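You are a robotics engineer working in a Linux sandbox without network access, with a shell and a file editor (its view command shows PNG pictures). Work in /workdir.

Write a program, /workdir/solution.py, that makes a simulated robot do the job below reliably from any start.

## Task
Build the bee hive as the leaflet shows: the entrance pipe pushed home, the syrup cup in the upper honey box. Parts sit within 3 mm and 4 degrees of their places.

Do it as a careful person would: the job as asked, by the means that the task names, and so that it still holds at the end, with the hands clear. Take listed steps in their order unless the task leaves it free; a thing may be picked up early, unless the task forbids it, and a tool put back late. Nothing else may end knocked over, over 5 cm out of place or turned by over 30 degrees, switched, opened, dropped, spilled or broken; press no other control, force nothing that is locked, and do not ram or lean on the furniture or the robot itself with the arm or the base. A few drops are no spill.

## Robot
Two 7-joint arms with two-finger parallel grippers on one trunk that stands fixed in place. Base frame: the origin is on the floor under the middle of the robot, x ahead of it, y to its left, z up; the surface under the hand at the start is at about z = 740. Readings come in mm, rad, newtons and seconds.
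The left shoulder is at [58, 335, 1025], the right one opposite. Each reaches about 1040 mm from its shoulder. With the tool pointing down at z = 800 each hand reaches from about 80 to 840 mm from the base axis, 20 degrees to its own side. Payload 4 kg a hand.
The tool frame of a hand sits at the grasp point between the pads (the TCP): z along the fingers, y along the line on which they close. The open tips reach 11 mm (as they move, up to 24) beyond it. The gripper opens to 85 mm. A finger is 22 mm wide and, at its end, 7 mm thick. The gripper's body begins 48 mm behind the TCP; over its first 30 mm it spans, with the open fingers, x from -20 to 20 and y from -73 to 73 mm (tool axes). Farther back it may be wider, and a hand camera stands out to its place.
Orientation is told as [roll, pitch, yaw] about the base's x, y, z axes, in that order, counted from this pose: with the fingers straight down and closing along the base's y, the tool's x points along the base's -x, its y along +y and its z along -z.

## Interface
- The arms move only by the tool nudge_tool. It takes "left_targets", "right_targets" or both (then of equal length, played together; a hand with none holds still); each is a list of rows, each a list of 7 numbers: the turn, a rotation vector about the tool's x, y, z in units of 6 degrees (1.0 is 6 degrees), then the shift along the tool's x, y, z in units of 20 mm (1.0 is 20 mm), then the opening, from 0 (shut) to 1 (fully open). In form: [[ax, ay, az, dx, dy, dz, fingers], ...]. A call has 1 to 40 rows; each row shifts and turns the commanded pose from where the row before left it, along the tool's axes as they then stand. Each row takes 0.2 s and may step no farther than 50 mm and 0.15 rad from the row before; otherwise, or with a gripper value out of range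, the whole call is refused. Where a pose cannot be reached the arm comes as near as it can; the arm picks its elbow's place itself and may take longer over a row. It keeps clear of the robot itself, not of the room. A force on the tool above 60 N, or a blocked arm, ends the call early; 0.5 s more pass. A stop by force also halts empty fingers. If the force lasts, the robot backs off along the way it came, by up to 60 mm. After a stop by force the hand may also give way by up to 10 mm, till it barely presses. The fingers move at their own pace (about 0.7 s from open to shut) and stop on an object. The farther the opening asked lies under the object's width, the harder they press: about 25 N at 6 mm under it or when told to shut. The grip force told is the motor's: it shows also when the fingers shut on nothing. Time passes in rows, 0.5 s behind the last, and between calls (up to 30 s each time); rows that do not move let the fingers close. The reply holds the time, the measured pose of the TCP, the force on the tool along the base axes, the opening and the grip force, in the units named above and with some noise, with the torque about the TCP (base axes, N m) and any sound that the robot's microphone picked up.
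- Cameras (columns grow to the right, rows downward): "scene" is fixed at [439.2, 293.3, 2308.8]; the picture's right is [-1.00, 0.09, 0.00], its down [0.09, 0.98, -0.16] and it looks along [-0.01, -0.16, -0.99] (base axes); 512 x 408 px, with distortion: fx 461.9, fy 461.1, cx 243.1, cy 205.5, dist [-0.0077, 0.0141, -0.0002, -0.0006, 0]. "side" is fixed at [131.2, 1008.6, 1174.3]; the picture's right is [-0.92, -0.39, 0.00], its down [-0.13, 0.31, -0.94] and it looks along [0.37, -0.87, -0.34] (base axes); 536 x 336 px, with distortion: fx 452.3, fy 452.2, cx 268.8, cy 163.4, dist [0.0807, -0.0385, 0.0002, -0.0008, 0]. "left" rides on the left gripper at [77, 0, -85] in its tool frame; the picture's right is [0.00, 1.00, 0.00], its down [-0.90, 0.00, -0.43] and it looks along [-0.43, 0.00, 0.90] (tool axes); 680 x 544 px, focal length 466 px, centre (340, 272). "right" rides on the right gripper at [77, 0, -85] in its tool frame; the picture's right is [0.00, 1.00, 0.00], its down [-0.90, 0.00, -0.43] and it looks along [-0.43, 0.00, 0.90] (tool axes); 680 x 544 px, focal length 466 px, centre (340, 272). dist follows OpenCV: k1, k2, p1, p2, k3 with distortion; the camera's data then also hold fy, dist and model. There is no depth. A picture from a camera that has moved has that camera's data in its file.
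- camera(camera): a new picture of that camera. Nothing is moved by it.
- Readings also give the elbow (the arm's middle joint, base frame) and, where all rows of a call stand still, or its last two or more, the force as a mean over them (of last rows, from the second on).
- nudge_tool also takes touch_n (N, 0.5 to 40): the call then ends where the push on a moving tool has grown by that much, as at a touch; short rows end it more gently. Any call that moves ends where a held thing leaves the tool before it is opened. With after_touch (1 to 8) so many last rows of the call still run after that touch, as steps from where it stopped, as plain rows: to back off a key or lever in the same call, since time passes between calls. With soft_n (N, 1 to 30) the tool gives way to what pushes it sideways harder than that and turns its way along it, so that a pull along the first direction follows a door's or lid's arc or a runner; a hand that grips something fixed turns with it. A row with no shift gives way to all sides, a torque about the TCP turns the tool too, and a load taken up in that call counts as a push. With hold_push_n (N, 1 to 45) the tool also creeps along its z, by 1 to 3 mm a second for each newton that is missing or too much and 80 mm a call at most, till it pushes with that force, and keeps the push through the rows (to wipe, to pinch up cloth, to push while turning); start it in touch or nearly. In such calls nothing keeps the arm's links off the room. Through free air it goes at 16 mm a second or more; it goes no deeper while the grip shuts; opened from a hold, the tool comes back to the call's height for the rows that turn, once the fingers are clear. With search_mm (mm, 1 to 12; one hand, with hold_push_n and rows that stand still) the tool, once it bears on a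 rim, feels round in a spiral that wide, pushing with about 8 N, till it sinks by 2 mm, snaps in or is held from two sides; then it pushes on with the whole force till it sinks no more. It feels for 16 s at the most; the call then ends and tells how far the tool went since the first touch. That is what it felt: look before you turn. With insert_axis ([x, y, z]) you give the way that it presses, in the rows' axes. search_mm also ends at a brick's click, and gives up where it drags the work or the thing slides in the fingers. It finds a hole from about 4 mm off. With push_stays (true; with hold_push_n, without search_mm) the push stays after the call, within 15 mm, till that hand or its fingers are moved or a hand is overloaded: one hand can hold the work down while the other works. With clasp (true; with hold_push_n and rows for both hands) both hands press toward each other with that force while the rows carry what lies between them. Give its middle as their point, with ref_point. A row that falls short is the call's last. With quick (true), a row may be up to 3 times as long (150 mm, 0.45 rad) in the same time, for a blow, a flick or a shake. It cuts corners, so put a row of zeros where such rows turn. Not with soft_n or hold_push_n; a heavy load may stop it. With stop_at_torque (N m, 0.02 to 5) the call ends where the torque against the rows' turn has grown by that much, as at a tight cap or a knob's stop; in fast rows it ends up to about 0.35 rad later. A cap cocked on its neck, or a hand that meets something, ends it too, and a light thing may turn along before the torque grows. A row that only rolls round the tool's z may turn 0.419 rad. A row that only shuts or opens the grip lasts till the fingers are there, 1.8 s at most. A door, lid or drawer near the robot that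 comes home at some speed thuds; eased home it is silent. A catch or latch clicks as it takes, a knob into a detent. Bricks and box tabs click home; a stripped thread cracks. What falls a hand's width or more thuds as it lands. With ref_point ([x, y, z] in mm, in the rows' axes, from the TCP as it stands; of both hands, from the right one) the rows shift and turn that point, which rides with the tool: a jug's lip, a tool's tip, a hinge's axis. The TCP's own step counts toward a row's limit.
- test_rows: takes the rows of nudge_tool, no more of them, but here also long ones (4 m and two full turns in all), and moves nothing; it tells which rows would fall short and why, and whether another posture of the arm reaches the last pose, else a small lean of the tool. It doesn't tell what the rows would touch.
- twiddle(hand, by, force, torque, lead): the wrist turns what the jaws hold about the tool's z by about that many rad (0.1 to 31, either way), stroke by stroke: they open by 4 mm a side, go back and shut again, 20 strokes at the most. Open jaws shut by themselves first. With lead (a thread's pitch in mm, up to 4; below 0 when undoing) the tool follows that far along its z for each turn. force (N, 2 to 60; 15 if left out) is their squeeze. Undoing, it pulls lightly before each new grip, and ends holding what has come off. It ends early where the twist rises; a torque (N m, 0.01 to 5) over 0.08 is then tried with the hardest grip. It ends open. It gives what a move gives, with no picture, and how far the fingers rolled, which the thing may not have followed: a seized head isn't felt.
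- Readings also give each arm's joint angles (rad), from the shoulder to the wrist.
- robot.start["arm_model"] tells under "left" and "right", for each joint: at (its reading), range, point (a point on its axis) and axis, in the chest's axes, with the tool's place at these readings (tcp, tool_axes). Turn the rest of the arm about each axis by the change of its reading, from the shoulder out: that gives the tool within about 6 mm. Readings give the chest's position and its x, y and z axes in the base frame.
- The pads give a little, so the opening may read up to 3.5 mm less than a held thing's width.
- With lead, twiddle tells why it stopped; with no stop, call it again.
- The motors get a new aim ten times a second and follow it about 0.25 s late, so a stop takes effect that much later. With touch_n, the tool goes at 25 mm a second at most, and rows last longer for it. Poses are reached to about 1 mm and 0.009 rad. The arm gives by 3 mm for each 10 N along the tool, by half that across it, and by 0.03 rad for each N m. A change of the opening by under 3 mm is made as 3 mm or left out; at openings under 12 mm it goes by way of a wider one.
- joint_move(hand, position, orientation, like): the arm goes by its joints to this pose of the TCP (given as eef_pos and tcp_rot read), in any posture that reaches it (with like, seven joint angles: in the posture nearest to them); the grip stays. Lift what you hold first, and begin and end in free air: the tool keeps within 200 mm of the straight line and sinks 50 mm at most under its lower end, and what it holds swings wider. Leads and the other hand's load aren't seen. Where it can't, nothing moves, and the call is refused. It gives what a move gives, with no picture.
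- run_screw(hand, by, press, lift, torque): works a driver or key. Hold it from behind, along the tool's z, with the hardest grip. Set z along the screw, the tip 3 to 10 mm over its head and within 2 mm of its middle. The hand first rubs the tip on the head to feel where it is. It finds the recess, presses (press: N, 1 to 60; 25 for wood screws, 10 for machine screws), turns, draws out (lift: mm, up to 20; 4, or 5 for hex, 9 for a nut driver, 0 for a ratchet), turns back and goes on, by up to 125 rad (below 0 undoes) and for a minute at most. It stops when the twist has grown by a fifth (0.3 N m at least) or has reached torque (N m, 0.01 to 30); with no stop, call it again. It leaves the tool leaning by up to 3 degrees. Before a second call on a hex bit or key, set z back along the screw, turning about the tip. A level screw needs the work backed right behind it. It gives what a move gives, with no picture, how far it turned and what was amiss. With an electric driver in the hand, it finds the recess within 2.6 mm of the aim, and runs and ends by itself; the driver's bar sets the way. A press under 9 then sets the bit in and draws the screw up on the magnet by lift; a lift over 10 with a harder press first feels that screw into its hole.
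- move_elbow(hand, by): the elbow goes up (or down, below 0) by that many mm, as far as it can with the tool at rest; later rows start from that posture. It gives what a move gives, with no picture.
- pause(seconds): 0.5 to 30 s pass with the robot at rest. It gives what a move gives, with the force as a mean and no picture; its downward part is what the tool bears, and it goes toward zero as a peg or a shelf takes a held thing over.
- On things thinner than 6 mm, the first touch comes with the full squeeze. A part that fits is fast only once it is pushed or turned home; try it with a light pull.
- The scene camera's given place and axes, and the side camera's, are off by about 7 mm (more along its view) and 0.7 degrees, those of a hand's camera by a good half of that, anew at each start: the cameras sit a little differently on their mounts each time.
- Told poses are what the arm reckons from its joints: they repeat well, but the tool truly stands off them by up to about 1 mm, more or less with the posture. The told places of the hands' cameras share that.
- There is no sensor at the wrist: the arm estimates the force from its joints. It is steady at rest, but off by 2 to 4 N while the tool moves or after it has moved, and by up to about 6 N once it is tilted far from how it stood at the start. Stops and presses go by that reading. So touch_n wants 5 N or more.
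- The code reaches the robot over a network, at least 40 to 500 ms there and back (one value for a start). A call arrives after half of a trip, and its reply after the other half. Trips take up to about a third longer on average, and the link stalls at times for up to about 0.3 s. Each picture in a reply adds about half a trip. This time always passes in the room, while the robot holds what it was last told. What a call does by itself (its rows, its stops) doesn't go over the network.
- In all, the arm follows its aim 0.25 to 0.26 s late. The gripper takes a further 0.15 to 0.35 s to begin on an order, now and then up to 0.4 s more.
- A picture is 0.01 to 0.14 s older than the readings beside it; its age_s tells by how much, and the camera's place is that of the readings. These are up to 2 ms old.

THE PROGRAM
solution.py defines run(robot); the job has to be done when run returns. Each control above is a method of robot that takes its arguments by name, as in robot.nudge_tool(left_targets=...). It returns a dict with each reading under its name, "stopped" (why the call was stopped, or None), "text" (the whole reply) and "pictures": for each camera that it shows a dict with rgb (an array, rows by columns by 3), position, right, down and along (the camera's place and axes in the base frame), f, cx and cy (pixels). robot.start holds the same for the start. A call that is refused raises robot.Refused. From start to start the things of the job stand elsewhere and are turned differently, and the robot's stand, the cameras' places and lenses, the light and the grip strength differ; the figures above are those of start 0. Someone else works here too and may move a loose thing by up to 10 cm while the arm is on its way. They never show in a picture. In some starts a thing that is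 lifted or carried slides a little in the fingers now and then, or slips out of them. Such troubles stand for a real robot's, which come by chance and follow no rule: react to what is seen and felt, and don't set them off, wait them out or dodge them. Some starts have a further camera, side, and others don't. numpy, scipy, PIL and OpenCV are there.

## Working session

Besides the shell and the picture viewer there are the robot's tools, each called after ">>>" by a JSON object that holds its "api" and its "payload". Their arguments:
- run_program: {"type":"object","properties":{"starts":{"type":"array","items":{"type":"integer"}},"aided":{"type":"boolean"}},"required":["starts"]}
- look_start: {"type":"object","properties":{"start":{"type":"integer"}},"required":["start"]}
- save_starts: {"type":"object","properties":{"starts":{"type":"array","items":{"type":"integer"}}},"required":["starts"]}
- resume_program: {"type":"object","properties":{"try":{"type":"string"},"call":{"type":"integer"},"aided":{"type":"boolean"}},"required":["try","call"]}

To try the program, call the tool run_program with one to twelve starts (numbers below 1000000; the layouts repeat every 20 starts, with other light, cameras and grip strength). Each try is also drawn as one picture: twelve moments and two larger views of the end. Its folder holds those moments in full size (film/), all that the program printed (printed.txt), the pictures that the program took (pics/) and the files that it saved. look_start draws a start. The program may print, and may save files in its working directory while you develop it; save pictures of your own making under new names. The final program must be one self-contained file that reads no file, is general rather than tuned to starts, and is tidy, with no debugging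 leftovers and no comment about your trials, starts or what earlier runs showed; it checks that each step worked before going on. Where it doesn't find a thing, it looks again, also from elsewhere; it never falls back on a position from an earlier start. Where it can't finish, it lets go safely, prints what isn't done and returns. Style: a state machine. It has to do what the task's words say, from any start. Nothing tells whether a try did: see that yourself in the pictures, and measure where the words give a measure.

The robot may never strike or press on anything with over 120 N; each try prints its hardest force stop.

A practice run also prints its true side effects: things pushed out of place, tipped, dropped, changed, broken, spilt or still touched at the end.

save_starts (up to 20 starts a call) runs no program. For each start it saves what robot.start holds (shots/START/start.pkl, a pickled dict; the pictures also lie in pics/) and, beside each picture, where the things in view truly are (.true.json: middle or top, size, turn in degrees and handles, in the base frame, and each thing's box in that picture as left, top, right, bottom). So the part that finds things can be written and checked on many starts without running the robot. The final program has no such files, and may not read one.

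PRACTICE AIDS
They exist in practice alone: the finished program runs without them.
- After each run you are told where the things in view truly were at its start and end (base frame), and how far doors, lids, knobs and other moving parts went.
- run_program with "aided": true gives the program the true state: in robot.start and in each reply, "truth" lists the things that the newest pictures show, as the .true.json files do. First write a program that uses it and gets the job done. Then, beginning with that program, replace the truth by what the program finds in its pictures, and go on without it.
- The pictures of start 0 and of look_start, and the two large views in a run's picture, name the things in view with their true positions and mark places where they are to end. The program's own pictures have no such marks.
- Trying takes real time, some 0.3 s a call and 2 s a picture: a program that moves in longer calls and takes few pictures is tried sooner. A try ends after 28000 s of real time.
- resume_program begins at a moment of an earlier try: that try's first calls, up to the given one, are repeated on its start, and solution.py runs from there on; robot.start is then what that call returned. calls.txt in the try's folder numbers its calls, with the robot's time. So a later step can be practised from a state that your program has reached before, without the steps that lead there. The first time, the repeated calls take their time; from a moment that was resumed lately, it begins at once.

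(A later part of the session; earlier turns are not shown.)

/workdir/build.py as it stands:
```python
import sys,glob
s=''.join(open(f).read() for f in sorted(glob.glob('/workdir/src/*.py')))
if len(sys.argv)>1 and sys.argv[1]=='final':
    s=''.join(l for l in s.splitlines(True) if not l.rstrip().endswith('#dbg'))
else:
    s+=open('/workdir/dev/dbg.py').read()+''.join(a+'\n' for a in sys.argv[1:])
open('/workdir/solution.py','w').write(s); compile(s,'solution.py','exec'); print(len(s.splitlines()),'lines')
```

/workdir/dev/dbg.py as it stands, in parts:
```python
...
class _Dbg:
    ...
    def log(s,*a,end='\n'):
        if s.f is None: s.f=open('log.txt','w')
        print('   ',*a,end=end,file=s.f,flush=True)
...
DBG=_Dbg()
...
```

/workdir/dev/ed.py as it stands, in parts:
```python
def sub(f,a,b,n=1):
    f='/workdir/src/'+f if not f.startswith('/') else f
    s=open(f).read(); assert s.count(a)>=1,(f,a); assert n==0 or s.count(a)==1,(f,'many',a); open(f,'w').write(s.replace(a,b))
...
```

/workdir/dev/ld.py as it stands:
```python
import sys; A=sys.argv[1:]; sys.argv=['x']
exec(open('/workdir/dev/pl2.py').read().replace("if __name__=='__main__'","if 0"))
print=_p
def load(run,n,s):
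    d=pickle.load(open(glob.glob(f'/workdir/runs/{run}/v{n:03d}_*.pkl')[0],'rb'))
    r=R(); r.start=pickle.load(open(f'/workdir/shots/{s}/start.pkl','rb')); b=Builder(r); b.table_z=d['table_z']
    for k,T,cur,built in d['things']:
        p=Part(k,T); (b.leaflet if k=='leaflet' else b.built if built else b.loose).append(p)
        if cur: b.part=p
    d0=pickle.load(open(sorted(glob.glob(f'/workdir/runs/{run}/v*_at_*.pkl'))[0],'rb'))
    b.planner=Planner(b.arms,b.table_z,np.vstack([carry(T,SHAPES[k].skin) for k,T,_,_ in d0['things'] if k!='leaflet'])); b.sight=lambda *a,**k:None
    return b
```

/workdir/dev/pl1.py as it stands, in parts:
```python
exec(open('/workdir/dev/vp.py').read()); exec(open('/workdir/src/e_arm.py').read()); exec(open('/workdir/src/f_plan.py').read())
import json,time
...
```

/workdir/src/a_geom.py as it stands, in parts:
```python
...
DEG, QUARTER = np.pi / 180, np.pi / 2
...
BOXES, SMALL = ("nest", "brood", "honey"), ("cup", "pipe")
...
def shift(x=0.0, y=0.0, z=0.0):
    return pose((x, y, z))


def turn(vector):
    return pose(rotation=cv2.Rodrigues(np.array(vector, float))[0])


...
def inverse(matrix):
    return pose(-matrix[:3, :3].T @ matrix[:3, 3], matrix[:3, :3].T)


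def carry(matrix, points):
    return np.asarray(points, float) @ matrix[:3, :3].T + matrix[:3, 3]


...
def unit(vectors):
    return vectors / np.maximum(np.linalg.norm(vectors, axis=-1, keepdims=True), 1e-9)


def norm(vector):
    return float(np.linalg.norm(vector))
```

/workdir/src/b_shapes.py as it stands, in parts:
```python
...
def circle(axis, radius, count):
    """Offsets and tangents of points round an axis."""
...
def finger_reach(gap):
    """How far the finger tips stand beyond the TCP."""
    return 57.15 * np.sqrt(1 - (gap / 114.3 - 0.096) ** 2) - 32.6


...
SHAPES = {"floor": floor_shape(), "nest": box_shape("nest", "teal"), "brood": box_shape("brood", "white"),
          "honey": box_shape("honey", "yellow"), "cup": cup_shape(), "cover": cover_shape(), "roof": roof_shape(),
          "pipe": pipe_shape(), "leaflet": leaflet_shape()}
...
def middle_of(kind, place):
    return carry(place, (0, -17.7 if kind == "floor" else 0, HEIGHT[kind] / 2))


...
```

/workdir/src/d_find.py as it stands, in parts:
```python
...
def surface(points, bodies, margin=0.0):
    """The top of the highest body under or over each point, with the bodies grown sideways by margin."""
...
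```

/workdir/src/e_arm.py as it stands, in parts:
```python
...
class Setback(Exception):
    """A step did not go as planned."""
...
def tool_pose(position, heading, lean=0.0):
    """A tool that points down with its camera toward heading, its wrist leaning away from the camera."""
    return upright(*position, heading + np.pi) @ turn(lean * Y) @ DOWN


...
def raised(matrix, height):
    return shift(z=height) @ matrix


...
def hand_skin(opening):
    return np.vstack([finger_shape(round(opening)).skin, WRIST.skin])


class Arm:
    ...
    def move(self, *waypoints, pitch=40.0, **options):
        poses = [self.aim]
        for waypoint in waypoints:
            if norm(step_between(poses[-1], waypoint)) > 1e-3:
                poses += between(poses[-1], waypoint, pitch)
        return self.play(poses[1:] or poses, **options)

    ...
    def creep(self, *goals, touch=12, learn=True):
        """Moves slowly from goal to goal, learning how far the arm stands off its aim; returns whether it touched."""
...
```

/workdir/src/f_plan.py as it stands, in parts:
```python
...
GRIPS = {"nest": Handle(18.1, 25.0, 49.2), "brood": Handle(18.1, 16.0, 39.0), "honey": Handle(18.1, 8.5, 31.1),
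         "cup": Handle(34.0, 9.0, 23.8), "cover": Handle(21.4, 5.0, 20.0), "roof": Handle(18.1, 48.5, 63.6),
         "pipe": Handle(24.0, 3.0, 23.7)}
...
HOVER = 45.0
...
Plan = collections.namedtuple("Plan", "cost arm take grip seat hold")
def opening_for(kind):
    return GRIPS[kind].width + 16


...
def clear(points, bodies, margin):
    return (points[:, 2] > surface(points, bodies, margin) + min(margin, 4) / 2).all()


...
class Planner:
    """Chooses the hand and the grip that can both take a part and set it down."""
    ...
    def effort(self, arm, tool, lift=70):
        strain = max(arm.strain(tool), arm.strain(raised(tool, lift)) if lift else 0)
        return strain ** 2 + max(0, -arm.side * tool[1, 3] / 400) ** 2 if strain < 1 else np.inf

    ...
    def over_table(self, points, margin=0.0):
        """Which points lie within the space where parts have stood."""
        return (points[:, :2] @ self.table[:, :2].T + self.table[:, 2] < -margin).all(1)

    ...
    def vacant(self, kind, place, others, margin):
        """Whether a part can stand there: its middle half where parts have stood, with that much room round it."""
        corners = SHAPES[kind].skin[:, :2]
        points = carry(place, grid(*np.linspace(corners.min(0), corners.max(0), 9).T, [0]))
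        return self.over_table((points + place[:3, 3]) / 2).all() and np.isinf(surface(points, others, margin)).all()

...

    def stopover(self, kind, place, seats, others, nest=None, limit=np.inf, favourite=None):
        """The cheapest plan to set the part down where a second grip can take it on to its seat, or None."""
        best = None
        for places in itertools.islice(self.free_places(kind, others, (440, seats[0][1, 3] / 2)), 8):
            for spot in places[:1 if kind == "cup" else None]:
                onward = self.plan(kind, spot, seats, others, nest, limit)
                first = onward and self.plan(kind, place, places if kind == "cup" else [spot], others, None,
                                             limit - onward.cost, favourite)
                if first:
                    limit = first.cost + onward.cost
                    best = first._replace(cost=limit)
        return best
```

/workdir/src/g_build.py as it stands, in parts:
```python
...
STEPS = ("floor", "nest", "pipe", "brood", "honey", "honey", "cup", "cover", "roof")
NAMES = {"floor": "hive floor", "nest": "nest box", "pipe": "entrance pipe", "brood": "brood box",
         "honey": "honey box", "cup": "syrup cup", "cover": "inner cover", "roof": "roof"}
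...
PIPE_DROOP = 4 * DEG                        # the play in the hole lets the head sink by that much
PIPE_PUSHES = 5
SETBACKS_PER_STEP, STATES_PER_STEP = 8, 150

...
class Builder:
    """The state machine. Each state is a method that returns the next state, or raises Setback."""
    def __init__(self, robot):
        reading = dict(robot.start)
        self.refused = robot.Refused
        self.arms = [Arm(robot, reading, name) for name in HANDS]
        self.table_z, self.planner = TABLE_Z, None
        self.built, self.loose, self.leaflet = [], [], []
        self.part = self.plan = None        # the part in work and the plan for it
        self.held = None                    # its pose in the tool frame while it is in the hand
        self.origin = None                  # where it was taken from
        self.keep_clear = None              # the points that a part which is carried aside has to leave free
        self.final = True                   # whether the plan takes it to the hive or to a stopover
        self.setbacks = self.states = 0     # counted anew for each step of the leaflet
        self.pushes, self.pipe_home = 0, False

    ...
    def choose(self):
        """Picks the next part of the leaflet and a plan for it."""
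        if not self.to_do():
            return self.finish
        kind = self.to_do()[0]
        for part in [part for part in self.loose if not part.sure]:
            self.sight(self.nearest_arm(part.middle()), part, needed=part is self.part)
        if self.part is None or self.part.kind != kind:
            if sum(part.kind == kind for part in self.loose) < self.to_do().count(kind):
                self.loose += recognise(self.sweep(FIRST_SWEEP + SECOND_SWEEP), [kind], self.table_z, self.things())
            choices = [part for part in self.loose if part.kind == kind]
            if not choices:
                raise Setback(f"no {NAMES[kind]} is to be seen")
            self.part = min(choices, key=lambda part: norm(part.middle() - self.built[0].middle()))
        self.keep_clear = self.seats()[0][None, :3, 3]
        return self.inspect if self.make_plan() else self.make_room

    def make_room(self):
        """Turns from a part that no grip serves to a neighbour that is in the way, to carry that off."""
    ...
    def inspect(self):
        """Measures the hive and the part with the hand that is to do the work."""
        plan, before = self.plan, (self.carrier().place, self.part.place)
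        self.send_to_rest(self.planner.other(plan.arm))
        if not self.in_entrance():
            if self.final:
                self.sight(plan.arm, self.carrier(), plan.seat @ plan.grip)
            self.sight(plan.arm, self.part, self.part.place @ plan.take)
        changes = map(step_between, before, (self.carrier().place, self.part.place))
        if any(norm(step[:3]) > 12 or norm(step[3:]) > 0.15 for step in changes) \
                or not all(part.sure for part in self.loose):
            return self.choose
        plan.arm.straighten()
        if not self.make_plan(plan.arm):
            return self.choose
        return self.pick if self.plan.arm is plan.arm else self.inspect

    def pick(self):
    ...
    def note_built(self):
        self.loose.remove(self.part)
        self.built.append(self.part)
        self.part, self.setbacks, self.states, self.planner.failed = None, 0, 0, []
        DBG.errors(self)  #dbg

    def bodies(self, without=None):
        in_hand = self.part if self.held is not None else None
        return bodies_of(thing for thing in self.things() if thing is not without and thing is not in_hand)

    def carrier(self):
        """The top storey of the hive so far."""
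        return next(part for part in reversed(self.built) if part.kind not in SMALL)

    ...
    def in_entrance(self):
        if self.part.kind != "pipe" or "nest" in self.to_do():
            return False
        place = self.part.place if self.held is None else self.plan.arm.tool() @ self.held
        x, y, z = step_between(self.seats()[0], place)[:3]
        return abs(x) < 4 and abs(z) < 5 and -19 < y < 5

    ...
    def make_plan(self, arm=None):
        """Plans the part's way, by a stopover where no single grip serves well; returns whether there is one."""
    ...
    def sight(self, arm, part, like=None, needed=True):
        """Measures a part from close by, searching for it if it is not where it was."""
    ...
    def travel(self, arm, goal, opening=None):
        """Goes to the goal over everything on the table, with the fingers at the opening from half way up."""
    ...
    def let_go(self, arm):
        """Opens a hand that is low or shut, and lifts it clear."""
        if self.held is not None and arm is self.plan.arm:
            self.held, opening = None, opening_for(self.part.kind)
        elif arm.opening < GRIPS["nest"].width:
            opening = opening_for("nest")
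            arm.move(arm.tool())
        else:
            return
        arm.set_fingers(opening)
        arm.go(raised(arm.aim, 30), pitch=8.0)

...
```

```bash
cd /workdir && sed -n 1,150p src/b_shapes.py | grep -v '^\s*$' | sed -n 1,140p; grep -n "^def \|^[A-Z_, ]* = " src/a_geom.py
```

```text
# ---------------------------------------------------------------- shapes
class Shape:
    """A rigid thing: convex solids that hide and collide, edges to be found, and coloured spots."""
    def __init__(self):
        self.solids, self.edge_rows, self.spots, self.colours = [], [], np.zeros((0, 6)), []
    def solid(self, corners):
        hull = ConvexHull(np.asarray(corners, float))
        planes = np.unique(np.round(hull.equations, 5), axis=0)
        self.solids.append((planes[:, :3], -planes[:, 3], hull.points[hull.vertices]))
    def block(self, xs, ys, zs):
        self.solid(list(itertools.product(xs, ys, zs)))
    def rod(self, start, end, radius, sides=10):
        ring = circle(np.subtract(end, start), radius, sides)[0]
        self.solid(np.vstack([start + ring, end + ring]))
    def edge(self, start, end, radius=0.0, facing=(0, 0, 0), tag=PLAIN, pitch=4.0, margin=2.0, count=None):
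        """A straight edge, or with a radius the outline of a rod or of a rounding that faces one way."""
        start, end = np.array(start, float), np.array(end, float)
        length, along = norm(end - start), unit(end - start)
        facing = unit(np.array(facing, float))
        for distance in np.linspace(margin, length - margin, count or max(2, int(length / pitch))):
            for side in ((radius, -radius) if radius else (0.0,)):
                self.edge_rows.append([*(start + distance * along), *along, side, *facing, tag])
    def loop(self, corners, **options):
        for start, end in zip(corners, np.roll(corners, -1, axis=0)):
            self.edge(start, end, **options)
    def round_edge(self, middle, axis, radius, count, tag=PLAIN):
        for offset, along in zip(*circle(axis, radius, count)):
            self.edge_rows.append([*(np.array(middle) + offset), *along, 0, 0, 0, 0, tag])
    def rounded_block(self, xs, ys, zs, radius, pitch=4.0, frame=np.eye(4)):
        low, high = np.array([xs, ys, zs], float).T
        self.solid(carry(frame, list(itertools.product(*zip(low + 0.45 * radius, high - 0.45 * radius)))))
        for axis in range(3):
            for signs in itertools.product((-1, 1), repeat=2):
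                facing = np.insert(np.array(signs, float), axis, 0)
                start = np.where(facing > 0, high - radius, low + radius)
                end = np.where(facing == 0, high - radius, start)
                self.edge(*carry(frame, [start, end]), radius, frame[:3, :3] @ facing, pitch=pitch, margin=1.0)
    def paint(self, colour, points, facing=(0, 0, 0)):
        self.spots = np.vstack([self.spots, np.hstack([points, np.tile(facing, (len(points), 1))])])
        self.colours += [colour] * len(points)
    def done(self, pitch=9.0):
        """Adds the skin: points along the solids' edges, by which clearances are judged."""
        self.edges = np.array(self.edge_rows).reshape(-1, 11)
        skin = []
        for normals, offsets, corners in self.solids:
            on_face = np.abs(corners @ normals.T - offsets) < 0.02
            for i, j in itertools.combinations(range(len(corners)), 2):
                if (on_face[i] & on_face[j]).sum() >= 2:
                    skin += list(np.linspace(corners[i], corners[j], int(norm(corners[i] - corners[j]) / pitch) + 2))
        self.skin = np.unique(np.round(skin, 1), axis=0)
        self.radius = np.linalg.norm(self.skin, axis=1).max()
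        return self
def circle(axis, radius, count):
    """Offsets and tangents of points round an axis."""
    axis = unit(np.array(axis, float))
    first = unit(np.cross(axis, X if abs(axis[0]) < 0.9 else Y))
    angles = (np.arange(count)[:, None] + 0.5) * 2 * np.pi / count
    offsets = np.cos(angles) * first + np.sin(angles) * np.cross(axis, first)
    return radius * offsets, np.cross(axis, offsets)
def square(half, z):
    return np.array([(-half, -half, z), (half, -half, z), (half, half, z), (-half, half, z)], float)
def grid(xs, ys, zs):
    return np.array(list(itertools.product(xs, ys, zs)), float)
def add_pegs(shape, top):
    for x in (-WALL, WALL):
        shape.rod((x, WALL, top), (x, WALL, top + PEG_HEIGHT - 2), 2.7, 6)
        shape.edge((x, WALL, top), (x, WALL, top + PEG_HEIGHT - 3), 3.0, tag=PEG, margin=1.5, count=3)
        shape.round_edge((x, WALL, top + PEG_HEIGHT), Z, 1.8, 6, tag=PEG)
def floor_shape():
    shape, top = Shape(), HEIGHT["floor"]
    shape.rounded_block((-64.8, 64.8), (-100.2, 64.8), (0, top), 2.7)
    shape.edge_rows = [row for row in shape.edge_rows if row[9] >= 0]       # the lower edges are lost in shadow
    shape.paint("cedar", grid(np.linspace(-52, 52, 6), np.linspace(-88, 44, 7), [top]))
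    add_pegs(shape, top)
    return shape.done()
def box_shape(kind, colour):
    shape, top = Shape(), HEIGHT[kind]
    for side in (-1, 1):
        shape.block((-HALF, HALF), (side * INNER, side * HALF), (0, top))
        shape.block((side * INNER, side * HALF), (-HALF, HALF), (0, top))
    for half, z in ((HALF, top), (INNER, top), (HALF, 0)):
        shape.loop(square(half, z))
    for corner in square(HALF, 0):
        shape.edge(corner, corner + top * Z)
    add_pegs(shape, top)
    for side in (turn(k * QUARTER * Z) for k in range(4)):
        shape.paint("cedar", carry(side, grid(np.linspace(-44, 44, 6), [WALL], [top])))
        shape.paint(colour, carry(side, grid((-50, -34, -18, 18, 34, 50), [HALF], (0.35 * top, 0.65 * top))),
                    carry(side, Y))
    if kind == "nest":
        shape.loop(square(INNER, 0))
        for y in (-HALF, -INNER):
            shape.round_edge((0, y, ENTRANCE_Z), Y, 7.35, 12, tag=PEG)
    elif kind == "brood":
        for side in (-1, 1):
            shape.block((-INNER, INNER), (side * 25, side * INNER), (0, PLATE))
            shape.block((side * 25, side * INNER), (-INNER, INNER), (0, PLATE))
        shape.loop(square(INNER, PLATE))
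        shape.loop(square(25.0, PLATE), tag=KEY)
    else:
        shape.block((-INNER, INNER), (-INNER, INNER), (0, PLATE))
        for radius in (17.8, 20.6):
            shape.round_edge((0, 0, RING_HEIGHT), Z, radius, 24, tag=KEY)
    return shape.done()
def cup_shape():
    shape, top = Shape(), HEIGHT["cup"]
    shape.rod((0, 0, 0), (0, 0, top), 16.8, 16)
    shape.edge((0, 0, 0), (0, 0, top), 17.0, count=6)
    for radius, z, tag in ((17.0, top, PLAIN), (14.3, top, PEG), (17.0, 0, PLAIN)):
        shape.round_edge((0, 0, z), Z, radius, 32, tag)
    for radius, z in ((15.6, top), (17.0, 8), (17.0, 16)):
        shape.paint("red", circle(Z, radius, 12)[0] + z * Z)
    return shape.done()
def cover_shape():
    shape = Shape()
    shape.block((-65, 65), (-65, 65), (0, PLATE))
    shape.loop(square(65.0, PLATE))
    for x in (-WALL, WALL):
        shape.round_edge((x, WALL, PLATE), Z, 3.7, 12, tag=PEG)
    shape.rod((0, 0, PLATE), (0, 0, 19.5), 10.4, 16)
    shape.edge((0, 0, PLATE), (0, 0, 18), 10.7, tag=KEY, count=4)
    shape.round_edge((0, 0, PLATE), Z, 10.7, 20, tag=KEY)
    shape.paint("blue", circle(Z, 5, 12)[0] + 20 * Z)
23:DEG, QUARTER = np.pi / 180, np.pi / 2
24:X, Y, Z = np.eye(3)
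25:TABLE_Z = 740.0
26:HANDS = ("left", "right")
27:BOXES, SMALL = ("nest", "brood", "honey"), ("cup", "pipe")
29:HEIGHT = {"floor": 22.0, "nest": 49.2, "brood": 39.0, "honey": 31.1, "cover": 3.1, "cup": 23.8, "roof": 63.6,
31:HALF, WALL, INNER = 65.1, 56.0, 47.05       # from a box's middle to a wall's outside, middle and inside
32:PLATE, RING_HEIGHT, PEG_HEIGHT = 3.1, 9.1, 13.3
33:ENTRANCE_Z, PIPE_TIP = 23.5, 36.0
34:PLAIN, PEG, KEY = range(3)                  # edges: plain, telling back from front, telling the kind
39:def pose(position=(0, 0, 0), rotation=np.eye(3)):
45:def shift(x=0.0, y=0.0, z=0.0):
49:def turn(vector):
53:def upright(x, y, z, yaw):
57:def inverse(matrix):
61:def carry(matrix, points):
65:def nudged(matrix, step):
70:def step_between(first, second):
76:def steps_about(frame):
82:def yaw_of(matrix):
86:def tipped(matrix):
91:def tipping(quarters):
95:def levelled(matrix):
99:def angle_between(first, second):
103:def wrap(angle):
107:def unit(vectors):
111:def norm(vector):
```

```bash
cd /workdir && python3 - <<'E'
exec(open('dev/ed.py').read())
sub('f_plan.py','''    def stopover(self''','''    def drag(self, kind, place, others):
        """A plan to slide a hemmed-in small part into the open under the shut fingers, or None."""
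        skin, middle = carry(place, SHAPES[kind].skin), middle_of(kind, place)[None]
        top = (*middle[0, :2], surface(middle, [(SHAPES[kind], place)], 6.0)[0])

        def tightness(way):
            hits = [weight * np.mean(surface(skin + share * way, others, margin) > skin[:, 2].min() + 5)
                    for share, margin, weight in ((0.4, 0, 6), (1, 0, 6), (1, 15, 1), (1, 30, 1), (1, 45, 1))]
            return sum(hits) + norm(way) / 200 + 0.3 * (not self.over_table(middle + way)[0])

        way = min(np.vstack([circle(Z, length, 16)[0] for length in (0, 20, 35, 50)]), key=tightness)
        plans, presses = [], ((0, 0), (0, 5), (0, -5), (0, 10), (0, -10), (12 * DEG, 8), (24 * DEG, 8))
        for arm, k, (lean, aside) in itertools.product(self.arms, range(48), presses if way.any() else ()):
            tool = tool_pose(top, k * np.pi / 24, lean) @ shift(x=aside, z=-finger_reach(0))
            cost = self.effort(arm, tool) + self.effort(arm, shift(*way) @ tool) + abs(aside) / 10 + 3 * lean
            plans.append(Plan(cost, arm, inverse(place) @ tool, inverse(place) @ tool, shift(*way) @ place, None))
        return next((plan for plan in sorted(plans, key=lambda plan: plan.cost) if np.isfinite(plan.cost) and all(
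            clear(carry(end @ plan.grip, hand_skin(0)), others, 1.5) for end in (place, plan.seat))), None)

    def stopover(self''')
sub('g_build.py','''        return self.inspect if self.make_plan() else self.make_room

''','''        if self.make_plan():
            return self.inspect
        return self.draw_out if kind in SMALL and not self.in_entrance() else self.make_room

    def draw_out(self):
        """Slides a small part that no grip serves into the open, with the shut fingers resting on its top."""
        part = self.part
        plan = self.planner.drag(part.kind, part.place, self.bodies(part)) if self.drags < DRAGS else None
        if plan is None:
            return self.make_room
        arm, way = plan.arm, (plan.seat - part.place)[:3, 3]
        self.plan, self.final, self.drags, before = plan, False, self.drags + 1, part.middle()
        tool = part.place @ plan.take
        self.sight(arm, part, tool)
        if norm(part.middle() - before) > 5:
            return self.choose
        tool = shift(*part.middle() - before) @ tool
        self.travel(arm, raised(tool, HOVER), 0)
        part.sure = False
        if not arm.creep(raised(tool, 12), raised(tool, -8), touch=8) or (arm.tool() - tool)[2, 3] > 5:
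            raise Setback(f"the fingers do not come to rest on the {NAMES[part.kind]}")
        arm.move(shift(*way) @ arm.aim, pitch=3.0, hold_push_n=7)
        part.place = shift(*way) @ part.place
        self.let_go(arm)
        return self.choose

''')
sub('g_build.py','''PIPE_PUSHES = 5
''','''PIPE_PUSHES, DRAGS = 5, 3
''')
sub('g_build.py','''        self.setbacks = self.states = 0     # counted anew for each step of the leaflet
''','''        self.setbacks = self.states = self.drags = self.handovers = 0       # counted anew for each step
''')
sub('g_build.py','''        self.part, self.setbacks, self.states, self.planner.failed = None, 0, 0, []
''','''        self.part, self.planner.failed = None, []
        self.setbacks = self.states = self.drags = self.handovers = 0
''')
sub('g_build.py','''        plan, before = self.plan, (self.carrier().place, self.part.place)
''','''        plan, final, before = self.plan, self.final, (self.carrier().place, self.part.place)
''')
sub('g_build.py','''        return self.pick if self.plan.arm is plan.arm else self.inspect
''','''        if self.plan.arm is not plan.arm:
            self.handovers += 1
            if self.handovers % 3:
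                return self.inspect
            self.plan, self.final = plan, final     # neither hand is clearly the better one
        return self.pick
''')
sub('g_build.py','''        elif arm.opening < GRIPS["nest"].width:
            opening = opening_for("nest")
            arm.move(arm.tool())
        else:
            return
''','''        elif arm.opening < GRIPS["nest"].width:
            opening = opening_for("nest")
            arm.move(raised(arm.tool(), 0 if arm.opening else 50), pitch=8.0)
        else:
            return
''')
open('dev/dbg.py','a').write('''def hem(kind='pipe'):
    """Lays the small part tight along the hive first."""
    global STEPS,STOP_AT
    STOP_AT=kind
    if kind=='cup': STEPS=("floor","honey","cup","nest","pipe","brood","honey","cover","roof")
    _mp=Builder.make_plan; _dr=Planner.drag; DBG.stage=0
    def mp(self,arm=None):
        if self.part.kind!=kind or DBG.stage==2: return _mp(self,arm)
        others=self.bodies(self.part); F=self.built[0].place
        if DBG.stage==1 and norm((self.part.place-DBG.spot)[:3,3])<8:
            def dr(pl,k,place,oth):
                Planner.drag=_dr; DBG.stage=2; way=DBG.way; top=middle_of(k,place)+12*Z; h=np.arctan2(way[1],way[0])
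                c=[(pl.effort(a,tool_pose(top-DBG.off*unit(way),h+q)@shift(z=-finger_reach(0))),a,tool_pose(top-DBG.off*unit(way),h+q)@shift(z=-finger_reach(0))) for a in pl.arms for q in (0,np.pi)]
                _,a,t=min(c,key=lambda x:x[0]); self.drags-=1
                return Plan(0,a,inverse(place)@t,inverse(place)@t,shift(*way)@place,None)
            Planner.drag=dr; return False
        rng=np.random.default_rng(int(abs(self.arms[0].shoulder[0]*1000+round(F[0,3],-2))))
        for _ in range(200):
            side=rng.integers(4); T=F@turn(side*QUARTER*Z); d=100.2 if side==2 else 65
            spot=T@shift(rng.uniform(-40,40),d+60,0)@turn(rng.choice([-1,1])*QUARTER*Z); spot[2,3]=self.table_z
            if not self.planner.vacant(kind,spot,others,10): continue
            plan=self.planner.plan(kind,self.part.place,[spot],others,favourite=arm,limit=3)
            if plan: break
        else: DBG.stage=2; print('Setback (dbg): cannot hem'); return _mp(self,arm)
        DBG.stage=1; DBG.spot=spot; DBG.off=0 if side==2 else 8; DBG.way=-T[:3,1]*(45 if kind=='pipe' else 40); DBG.log('PRINT hem side',side)
        self.plan,self.final=plan,False; return True
    Builder.make_plan=mp
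''')
E
cat > /tmp/t1.py <<'E'
exec(open('/workdir/dev/ld.py').read())
b=load('038_start109',100,109); p=[q for q in b.loose if q.kind=='pipe'][0]
t=time.time(); pl=b.planner.drag('pipe',p.place,b.bodies(p)); print(time.time()-t,pl.cost,pl.arm.name,(pl.seat-p.place)[:3,3],(p.place@pl.take)[:3,3],p.place[:3,3])
E
OMP_NUM_THREADS=1 python3 /tmp/t1.py; python3 build.py "hem()"
```

```text
0.23807597160339355 0.0 right [41.57348062 27.77851165  0.        ] [535.1070717  -71.65776441 787.60770073] [535.1070717  -71.65776441 740.29665749]
2159 lines
```

>>> {"api": "run_program", "payload": {"starts": [9,0,3,5,11,14], "aided": true}}

```text
start 9: the program ran to its end; ended at 357 s after 150 calls; force stops 0; side effects: none; picture: runs/040_start9/film.png
truly, at the start (base frame, mm): hive floor middle [432.0, -25.0, 757.0], turned 94.0 degrees; nest box middle [388.0, 138.0, 771.0], turned -91.0 degrees; brood box middle [526.0, -197.0, 766.0], turned -94.0 degrees; honey box middle [343.0, -217.0, 762.0], turned 126.0 degrees; honey box middle [559.0, 147.0, 762.0], turned 2.0 degrees; syrup cup middle [496.0, 275.0, 752.0], turned 85.0 degrees; inner cover middle [480.0, 444.0, 750.0], turned -62.0 degrees; hive roof middle [454.0, -418.0, 772.0], turned -10.0 degrees; entrance pipe middle [324.0, -427.0, 752.0], turned 31.0 degrees; hive leaflet middle [764.0, -73.0, 873.0], turned -100.0 degrees
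truly, at the end (base frame, mm): hive floor middle [428.0, -26.0, 757.0], turned 94.0 degrees; nest box middle [410.0, -28.0, 793.0], turned 94.0 degrees; brood box middle [526.0, -197.0, 766.0], turned -94.0 degrees; honey box middle [343.0, -217.0, 762.0], turned 126.0 degrees; honey box middle [559.0, 147.0, 762.0], turned 2.0 degrees; syrup cup middle [496.0, 275.0, 752.0], turned 85.0 degrees; inner cover middle [480.0, 444.0, 750.0], turned -62.0 degrees; hive roof middle [454.0, -418.0, 772.0], turned -10.0 degrees; entrance pipe middle [474.0, -23.0, 785.0], turned 94.0 degrees
Setback (dbg): cannot hem
The hive is built.

start 0: the program ran to its end; ended at 274 s after 120 calls; force stops 0; side effects: none; picture: runs/040_start0/film.png
truly, at the start (base frame, mm): hive floor middle [374.0, -8.0, 757.0], turned 67.0 degrees; nest box middle [380.0, 243.0, 771.0], turned 92.0 degrees; brood box middle [573.0, -87.0, 766.0], turned -125.0 degrees; honey box middle [371.0, -195.0, 762.0], turned 74.0 degrees; honey box middle [601.0, 212.0, 762.0], turned 114.0 degrees; syrup cup middle [418.0, 402.0, 752.0], turned -5.0 degrees; inner cover middle [559.0, 482.0, 750.0], turned -139.0 degrees; hive roof middle [522.0, -441.0, 772.0], turned 139.0 degrees; entrance pipe middle [301.0, -398.0, 752.0], turned 7.0 degrees
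truly, at the end (base frame, mm): hive floor middle [374.0, -8.0, 757.0], turned 67.0 degrees; nest box middle [357.0, -2.0, 793.0], turned 66.0 degrees; brood box middle [573.0, -87.0, 766.0], turned -125.0 degrees; honey box middle [371.0, -195.0, 762.0], turned 74.0 degrees; honey box middle [601.0, 212.0, 762.0], turned 114.0 degrees; syrup cup middle [418.0, 402.0, 752.0], turned -5.0 degrees; inner cover middle [559.0, 482.0, 750.0], turned -139.0 degrees; hive roof middle [522.0, -441.0, 772.0], turned 139.0 degrees; entrance pipe middle [416.0, -29.0, 785.0], turned 66.0 degrees
Setback (dbg): cannot hem
The hive is built.

start 3: the program ran to its end; ended at 315 s after 145 calls; force stops 0; side effects: none; picture: runs/040_start3/film.png
truly, at the start (base frame, mm): hive floor middle [467.0, 70.0, 757.0], turned 126.0 degrees; nest box middle [399.0, 275.0, 771.0], turned -168.0 degrees; brood box middle [616.0, -162.0, 766.0], turned -61.0 degrees; honey box middle [417.0, -165.0, 762.0], turned 35.0 degrees; honey box middle [579.0, 280.0, 762.0], turned 92.0 degrees; syrup cup middle [367.0, 466.0, 752.0], turned -90.0 degrees; inner cover middle [674.0, 484.0, 750.0], turned 3.0 degrees; hive roof middle [584.0, -378.0, 772.0], turned 165.0 degrees; entrance pipe middle [410.0, -297.0, 752.0], turned -126.0 degrees
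truly, at the end (base frame, mm): hive floor middle [465.0, 68.0, 757.0], turned 125.0 degrees; nest box middle [451.0, 57.0, 793.0], turned 125.0 degrees; brood box middle [616.0, -162.0, 766.0], turned -61.0 degrees; honey box middle [417.0, -165.0, 762.0], turned 35.0 degrees; honey box middle [579.0, 280.0, 762.0], turned 92.0 degrees; syrup cup middle [367.0, 466.0, 752.0], turned -90.0 degrees; inner cover middle [674.0, 484.0, 750.0], turned 3.0 degrees; hive roof middle [584.0, -378.0, 772.0], turned 165.0 degrees; entrance pipe middle [504.0, 93.0, 785.0], turned 125.0 degrees
Setback (dbg): cannot hem
The hive is built.

start 5: the program ran to its end; ended at 396 s after 189 calls; force stops 0; side effects: none; picture: runs/040_start5/film.png
truly, at the start (base frame, mm): hive floor middle [611.0, 47.0, 757.0], turned -88.0 degrees; nest box middle [500.0, 260.0, 771.0], turned 148.0 degrees; brood box middle [704.0, -149.0, 766.0], turned 24.0 degrees; honey box middle [510.0, -121.0, 762.0], turned -112.0 degrees; honey box middle [717.0, 206.0, 762.0], turned 96.0 degrees; syrup cup middle [542.0, 469.0, 752.0], turned -154.0 degrees; inner cover middle [800.0, 388.0, 750.0], turned 126.0 degrees; hive roof middle [653.0, -385.0, 772.0], turned 40.0 degrees; entrance pipe middle [493.0, -392.0, 752.0], turned -154.0 degrees
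truly, at the end (base frame, mm): hive floor middle [617.0, 48.0, 757.0], turned -88.0 degrees; nest box middle [635.0, 49.0, 793.0], turned -88.0 degrees; brood box middle [704.0, -149.0, 766.0], turned 24.0 degrees; honey box middle [510.0, -121.0, 762.0], turned -112.0 degrees; honey box middle [717.0, 206.0, 762.0], turned 96.0 degrees; syrup cup middle [542.0, 469.0, 752.0], turned -154.0 degrees; inner cover middle [800.0, 388.0, 750.0], turned 126.0 degrees; hive roof middle [653.0, -385.0, 772.0], turned 40.0 degrees; entrance pipe middle [571.0, 47.0, 785.0], turned -88.0 degrees
The hive is built.

start 11: the program ran to its end; ended at 305 s after 119 calls; force stops 0; side effects: none; picture: runs/040_start11/film.png
truly, at the start (base frame, mm): hive floor middle [341.0, -13.0, 757.0], turned -7.0 degrees; nest box middle [352.0, 174.0, 771.0], turned 176.0 degrees; brood box middle [525.0, -200.0, 766.0], turned 5.0 degrees; honey box middle [329.0, -208.0, 762.0], turned -88.0 degrees; honey box middle [531.0, 136.0, 762.0], turned -143.0 degrees; syrup cup middle [466.0, 357.0, 752.0], turned 108.0 degrees; inner cover middle [636.0, 340.0, 750.0], turned -22.0 degrees; hive roof middle [534.0, -441.0, 772.0], turned -12.0 degrees; entrance pipe middle [351.0, -409.0, 752.0], turned 15.0 degrees; hive leaflet middle [789.0, -105.0, 873.0], turned -79.0 degrees
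truly, at the end (base frame, mm): hive floor middle [341.0, -12.0, 757.0], turned -7.0 degrees; nest box middle [342.0, 6.0, 793.0], turned -7.0 degrees; brood box middle [525.0, -200.0, 766.0], turned 5.0 degrees; honey box middle [329.0, -208.0, 762.0], turned -88.0 degrees; honey box middle [531.0, 136.0, 762.0], turned -143.0 degrees; syrup cup middle [466.0, 357.0, 752.0], turned 108.0 degrees; inner cover middle [636.0, 340.0, 750.0], turned -22.0 degrees; hive roof middle [534.0, -441.0, 772.0], turned -12.0 degrees; entrance pipe middle [334.0, -58.0, 785.0], turned -7.0 degrees
Setback: the nest box is not where it was
Setback (dbg): cannot hem
The hive is built.

start 14: the program ran to its end; ended at 346 s after 168 calls; force stops 0; side effects: none; picture: runs/040_start14/film.png
truly, at the start (base frame, mm): hive floor middle [622.0, 40.0, 757.0], turned -111.0 degrees; nest box middle [559.0, 278.0, 771.0], turned 116.0 degrees; brood box middle [675.0, -181.0, 766.0], turned 104.0 degrees; honey box middle [503.0, -142.0, 762.0], turned -17.0 degrees; honey box middle [780.0, 227.0, 762.0], turned -109.0 degrees; syrup cup middle [717.0, 466.0, 752.0], turned 93.0 degrees; inner cover middle [845.0, 439.0, 750.0], turned -107.0 degrees; hive roof middle [601.0, -441.0, 772.0], turned -142.0 degrees; entrance pipe middle [460.0, -345.0, 752.0], turned 179.0 degrees
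truly, at the end (base frame, mm): hive floor middle [623.0, 40.0, 757.0], turned -111.0 degrees; nest box middle [640.0, 34.0, 793.0], turned -111.0 degrees; brood box middle [675.0, -181.0, 766.0], turned 104.0 degrees; honey box middle [503.0, -142.0, 762.0], turned -17.0 degrees; honey box middle [780.0, 227.0, 762.0], turned -109.0 degrees; syrup cup middle [717.0, 466.0, 752.0], turned 93.0 degrees; inner cover middle [845.0, 439.0, 750.0], turned -107.0 degrees; hive roof middle [601.0, -441.0, 772.0], turned -142.0 degrees; entrance pipe middle [580.0, 57.0, 785.0], turned -111.0 degrees
The hive is built.
```

```bash
cd /workdir && for s in 5 14; do awk '/hem side/{f=1} /== brace/{f=0} f' runs/040_start$s/log.txt | grep -v '^\s*$' | cut -c1-170 | grep -v "chest\|pic \|search\|inhand\|gap " | tail -32; echo ------; done
```

```text
== put_down pipe t=176.2 call=78 cpu=32
== release pipe t=181.5 call=81 cpu=32
== choose pipe t=185.4 call=84 cpu=32
    fit pipe [0.3 0.2 0.1 0.0 -0.0 0.1] sup 0.79 p 0.79 n 122 true-est [0.1 1.0 -0.7] yaw -0.3 tilt 0
== draw_out pipe t=196.1 call=87 cpu=33
    fit pipe [-0.1 -0.0 -0.0 0.0 -0.0 0.0] sup 0.79 p 0.79 n 130 true-est [0.2 1.1 -0.6] yaw -0.4 tilt 0
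    STOP left stopped in row 6 (left hand): the force on the tool changed by as much as was asked; the commanded pose now lies on the row's line, as far along as the tool
== choose pipe t=214.1 call=96 cpu=33
    fit pipe [0.2 0.0 0.0 0.0 0.0 -0.2] sup 0.78 p 0.78 n 129 true-est [0.3 1.0 -0.6] yaw 0.1 tilt 0
== draw_out pipe t=216.5 call=99 cpu=63
    fit pipe [0.1 0.0 0.0 0.0 0.0 0.1] sup 0.70 p 0.70 n 132 true-est [0.4 1.3 -0.6] yaw -0.4 tilt 0
    STOP left stopped in row 5 (left hand): the force on the tool changed by as much as was asked; the commanded pose now lies on the row's line, as far along as the tool
== choose pipe t=262.5 call=108 cpu=64
    : [331.1, 284.1, 1344.0]
right_eef_pos: [330.3, -429.7, 1088.4]
right_tcp_rot: [-0.007, -0.003, 2.794]
right_force: [0.9, 1.0, 0.1]
right_moment: [-0.13, 0.12, -0.23]
right_finger_gap: 40.0
right_grasp_force: 0.1
right_joint angles: [-0.367, -0.051, -0.002, 1.772, -0.007, 1.424, 0.019]
right_ [0.192, 0.721, -0.658, 1.571, 0.497, 1.025, -0.993]
    fit pipe [0.0 0.0 0.0 0.0 -0.0 0.0] sup 0.78 p 0.78 n 130 true-est [-0.2 0.6 -0.6] yaw -0.0 tilt 0
    plan pipe right 0.61 True [  0. -10.   0.] True
== inspect pipe t=265.9 call=112 cpu=65
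    fit nest [-1.9 0.9 0.1 0.1 0.0 -0.0] sup 0.84 p 0.84 n 348 true-est [-0.9 -1.1 -0.1] yaw 0.0 tilt 0
    fit pipe [0.0 -0.1 -0.0 0.0 0.0 0.0] sup 0.85 p 0.85 n 106 true-est [-0.7 -1.0 -0.6] yaw -0.1 tilt 0
    plan pipe right 0.61 True [  0. -10.   0.] True
== pick pipe t=279.2 call=117 cpu=66
    fit pipe [0.0 -0.1 -0.3 0.0 -0.0 0.4] sup 0.81 p 0.81 n 96 true-est [-0.8 -1.1 -0.3] yaw -0.5 tilt 0
== bring pipe t=292.5 call=127 cpu=66
    lane 2 15 218
------
== put_down pipe t=176.0 call=78 cpu=30
== release pipe t=181.5 call=81 cpu=30
== choose pipe t=185.5 call=84 cpu=30
    fit pipe [-0.0 -0.0 -0.0 0.0 0.0 -0.2] sup 0.84 p 0.84 n 120 true-est [-0.2 0.8 -0.1] yaw 0.0 tilt 0
== draw_out pipe t=196.0 call=87 cpu=30
    fit pipe [-0.3 0.1 0.1 -0.0 0.0 -0.4] sup 0.81 p 0.81 n 130 true-est [-0.2 0.5 -0.2] yaw 0.1 tilt 0
    STOP left stopped in row 5 (left hand): the force on the tool changed by as much as was asked; the commanded pose now lies on the row's line, as far along as the tool
== choose pipe t=215.4 call=96 cpu=31
    fit pipe [-0.2 0.0 0.1 0.0 -0.0 -0.1] sup 0.79 p 0.79 n 124 true-est [-0.7 0.6 -0.2] yaw -0.2 tilt 0
== draw_out pipe t=217.8 call=99 cpu=49
    fit pipe [-0.1 -0.0 0.0 0.0 -0.0 0.1] sup 0.83 p 0.83 n 109 true-est [-0.5 0.8 -0.2] yaw -0.1 tilt 0
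    STOP left stopped in row 5 (left hand): the force on the tool changed by as much as was asked; the commanded pose now lies on the row's line, as far along as the tool
== choose pipe t=254.5 call=108 cpu=50
    fit pipe [-0.1 -0.0 0.0 0.0 -0.0 0.1] sup 0.83 p 0.83 n 110 true-est [-0.6 1.2 -0.2] yaw -0.2 tilt 0
    plan pipe left 0.69 True [ -0. -20.   0.] True
== inspect pipe t=256.9 call=111 cpu=51
    : [403.0, 406.9, 1257.0]
right_eef_pos: [329.9, -429.3, 1088.7]
right_tcp_rot: [-0.002, -0.002, 2.789]
right_force: [2.2, -0.2, 0.4]
right_moment: [0.01, 0.35, -0.15]
right_finger_gap: 40.0
right_grasp_force: 0.1
right_joint angles: [-1.382, -0.058, -0.946, 1.752, -0.049, 1.426, 0.091]
right_ [-0.197, 1.0, -1.11, 1.068, 0.585, 1.288, 0.888]
    fit nest [-0.1 0.1 -0.0 0.1 -0.0 0.0] sup 0.80 p 0.80 n 348 true-est [-0.5 0.4 0.2] yaw 0.3 tilt 0
    fit pipe [0.0 0.1 0.0 0.0 -0.0 0.1] sup 0.92 p 0.92 n 106 true-est [-0.2 0.8 -0.2] yaw -0.2 tilt 0
    plan pipe left 0.69 True [ -0. -20.   0.] True
== pick pipe t=264.9 call=116 cpu=51
    fit pipe [-0.3 0.1 -0.3 0.0 -0.0 -0.0] sup 0.85 p 0.85 n 92 true-est [0.0 0.6 0.1] yaw -0.2 tilt 0
== bring pipe t=278.4 call=126 cpu=52
    lane 3 15 352
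------
```

```bash
cd /workdir && grep -h "hem side" runs/040_start5/log.txt runs/040_start14/log.txt; sed -i 's/side=rng.integers(4); T=F/side=rng.choice([0,1,3]); T=F/; s/d+60,0)/d+85,0)/; s/(45 if kind==.pipe. else 40)/(71 if kind=="pipe" else 66)/' dev/dbg.py && python3 build.py "hem()"
```

```text
    PRINT hem side 2
    PRINT hem side 2
    PRINT hem side 2
    PRINT hem side 2
2159 lines
```

>>> {"api": "run_program", "payload": {"starts": [1,16,7,2], "aided": true}}

```text
start 1: the program ran to its end; ended at 524 s after 229 calls; force stops 0; side effects: none; picture: runs/041_start1/film.png
truly, at the start (base frame, mm): hive floor middle [647.0, 23.0, 757.0], turned 97.0 degrees; nest box middle [441.0, 140.0, 771.0], turned 20.0 degrees; brood box middle [679.0, -214.0, 766.0], turned -89.0 degrees; honey box middle [473.0, -126.0, 762.0], turned -92.0 degrees; honey box middle [701.0, 252.0, 762.0], turned 89.0 degrees; syrup cup middle [411.0, 288.0, 752.0], turned -40.0 degrees; inner cover middle [531.0, 390.0, 750.0], turned 2.0 degrees; hive roof middle [692.0, -413.0, 772.0], turned 149.0 degrees; entrance pipe middle [408.0, -436.0, 752.0], turned 154.0 degrees
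truly, at the end (base frame, mm): hive floor middle [643.0, 23.0, 757.0], turned 97.0 degrees; nest box middle [624.0, 21.0, 793.0], turned 97.0 degrees; brood box middle [679.0, -214.0, 766.0], turned -89.0 degrees; honey box middle [423.0, -269.0, 762.0], turned 180.0 degrees; honey box middle [701.0, 252.0, 762.0], turned 89.0 degrees; syrup cup middle [411.0, 288.0, 752.0], turned -40.0 degrees; inner cover middle [531.0, 390.0, 750.0], turned 2.0 degrees; hive roof middle [692.0, -413.0, 772.0], turned 149.0 degrees; entrance pipe middle [689.0, 30.0, 785.0], turned 58.0 degrees
Setback: the right hand was stopped: stopped in row 24 (right hand): the held thing left the tool; the commanded pose is now the measured one
Setback (dbg): cannot hem
The hive is built.

start 16: the program ran to its end; ended at 547 s after 116 calls; force stops 0; side effects: none; picture: runs/041_start16/film.png
truly, at the start (base frame, mm): hive floor middle [726.0, -53.0, 757.0], turned -85.0 degrees; nest box middle [500.0, 145.0, 771.0], turned 11.0 degrees; brood box middle [782.0, -228.0, 766.0], turned 141.0 degrees; honey box middle [563.0, -254.0, 762.0], turned -40.0 degrees; honey box middle [724.0, 204.0, 762.0], turned 67.0 degrees; syrup cup middle [434.0, 289.0, 752.0], turned -24.0 degrees; inner cover middle [658.0, 427.0, 750.0], turned -123.0 degrees; hive roof middle [671.0, -510.0, 772.0], turned -168.0 degrees; entrance pipe middle [532.0, -428.0, 752.0], turned 70.0 degrees
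truly, at the end (base frame, mm): hive floor middle [726.0, -54.0, 757.0], turned -86.0 degrees; nest box middle [744.0, -53.0, 793.0], turned -85.0 degrees; brood box middle [782.0, -228.0, 766.0], turned 141.0 degrees; honey box middle [563.0, -254.0, 762.0], turned -40.0 degrees; honey box middle [724.0, 204.0, 762.0], turned 67.0 degrees; syrup cup middle [434.0, 289.0, 752.0], turned -24.0 degrees; inner cover middle [658.0, 427.0, 750.0], turned -123.0 degrees; hive roof middle [671.0, -510.0, 772.0], turned -168.0 degrees; entrance pipe middle [695.0, 25.0, 752.0], turned 95.0 degrees
Setback: no grip reaches the entrance pipe and its place
Setback: no grip reaches the entrance pipe and its place
Setback: no grip reaches the entrance pipe and its place
Setback: no grip reaches the entrance pipe and its place
Setback: no grip reaches the entrance pipe and its place
Setback: no grip reaches the entrance pipe and its place
Setback: no grip reaches the entrance pipe and its place
Setback: no grip reaches the entrance pipe and its place
Setback: no grip reaches the entrance pipe and its place
Not done: entrance pipe, brood box, honey box, honey box, syrup cup, inner cover, roof.

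start 7: the program ran to its end; ended at 538 s after 160 calls; force stops 1, the hardest at 60 N; side effects: none; picture: runs/041_start7/film.png
truly, at the start (base frame, mm): hive floor middle [508.0, 141.0, 757.0], turned -85.0 degrees; nest box middle [384.0, 323.0, 771.0], turned 171.0 degrees; brood box middle [589.0, -59.0, 766.0], turned -121.0 degrees; honey box middle [411.0, -52.0, 762.0], turned -178.0 degrees; honey box middle [575.0, 324.0, 762.0], turned -69.0 degrees; syrup cup middle [432.0, 475.0, 752.0], turned -115.0 degrees; inner cover middle [650.0, 591.0, 750.0], turned 63.0 degrees; hive roof middle [581.0, -305.0, 772.0], turned -162.0 degrees; entrance pipe middle [410.0, -250.0, 752.0], turned -13.0 degrees
truly, at the end (base frame, mm): hive floor middle [508.0, 141.0, 757.0], turned -85.0 degrees; nest box middle [526.0, 142.0, 793.0], turned -85.0 degrees; brood box middle [589.0, -59.0, 766.0], turned -121.0 degrees; honey box middle [411.0, -52.0, 762.0], turned -178.0 degrees; honey box middle [575.0, 324.0, 762.0], turned -69.0 degrees; syrup cup middle [432.0, 475.0, 752.0], turned -115.0 degrees; inner cover middle [650.0, 591.0, 750.0], turned 63.0 degrees; hive roof middle [581.0, -305.0, 772.0], turned -162.0 degrees; entrance pipe middle [651.0, 134.0, 752.0], turned 4.0 degrees
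Setback: the left hand was stopped: stopped in row 6 (left hand): the held thing left the tool; the commanded pose is now the measured one
Setback: no grip reaches the entrance pipe and its place
Setback: no grip reaches the entrance pipe and its place
Setback: no grip reaches the entrance pipe and its place
Setback: no grip reaches the entrance pipe and its place
Setback: no grip reaches the entrance pipe and its place
Setback: no grip reaches the entrance pipe and its place
Setback: no grip reaches the entrance pipe and its place
Setback: no grip reaches the entrance pipe and its place
Not done: entrance pipe, brood box, honey box, honey box, syrup cup, inner cover, roof.

start 2: the program ran to its end; ended at 504 s after 131 calls; force stops 0; side effects: none; picture: runs/041_start2/film.png
truly, at the start (base frame, mm): hive floor middle [431.0, -11.0, 757.0], turned -81.0 degrees; nest box middle [401.0, 165.0, 771.0], turned -173.0 degrees; brood box middle [556.0, -206.0, 766.0], turned -14.0 degrees; honey box middle [389.0, -228.0, 762.0], turned -84.0 degrees; honey box middle [579.0, 221.0, 762.0], turned -170.0 degrees; syrup cup middle [283.0, 194.0, 752.0], turned 29.0 degrees; inner cover middle [539.0, 396.0, 750.0], turned -153.0 degrees; hive roof middle [547.0, -446.0, 772.0], turned 90.0 degrees; entrance pipe middle [373.0, -372.0, 752.0], turned 72.0 degrees; hive leaflet middle [804.0, 7.0, 873.0], turned -92.0 degrees
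truly, at the end (base frame, mm): hive floor middle [431.0, -11.0, 757.0], turned -81.0 degrees; nest box middle [448.0, -9.0, 793.0], turned -81.0 degrees; brood box middle [556.0, -206.0, 766.0], turned -14.0 degrees; honey box middle [389.0, -228.0, 762.0], turned -84.0 degrees; honey box middle [579.0, 221.0, 762.0], turned -170.0 degrees; syrup cup middle [283.0, 194.0, 752.0], turned 29.0 degrees; inner cover middle [539.0, 396.0, 750.0], turned -153.0 degrees; hive roof middle [547.0, -446.0, 772.0], turned 90.0 degrees; entrance pipe middle [568.0, 14.0, 752.0], turned 10.0 degrees
Setback: no grip reaches the entrance pipe and its place
Setback: no grip reaches the entrance pipe and its place
Setback: no grip reaches the entrance pipe and its place
Setback: no grip reaches the entrance pipe and its place
Setback: no grip reaches the entrance pipe and its place
Setback: no grip reaches the entrance pipe and its place
Setback: no grip reaches the entrance pipe and its place
Setback: no grip reaches the entrance pipe and its place
Setback: no grip reaches the entrance pipe and its place
Not done: entrance pipe, brood box, honey box, honey box, syrup cup, inner cover, roof.
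```

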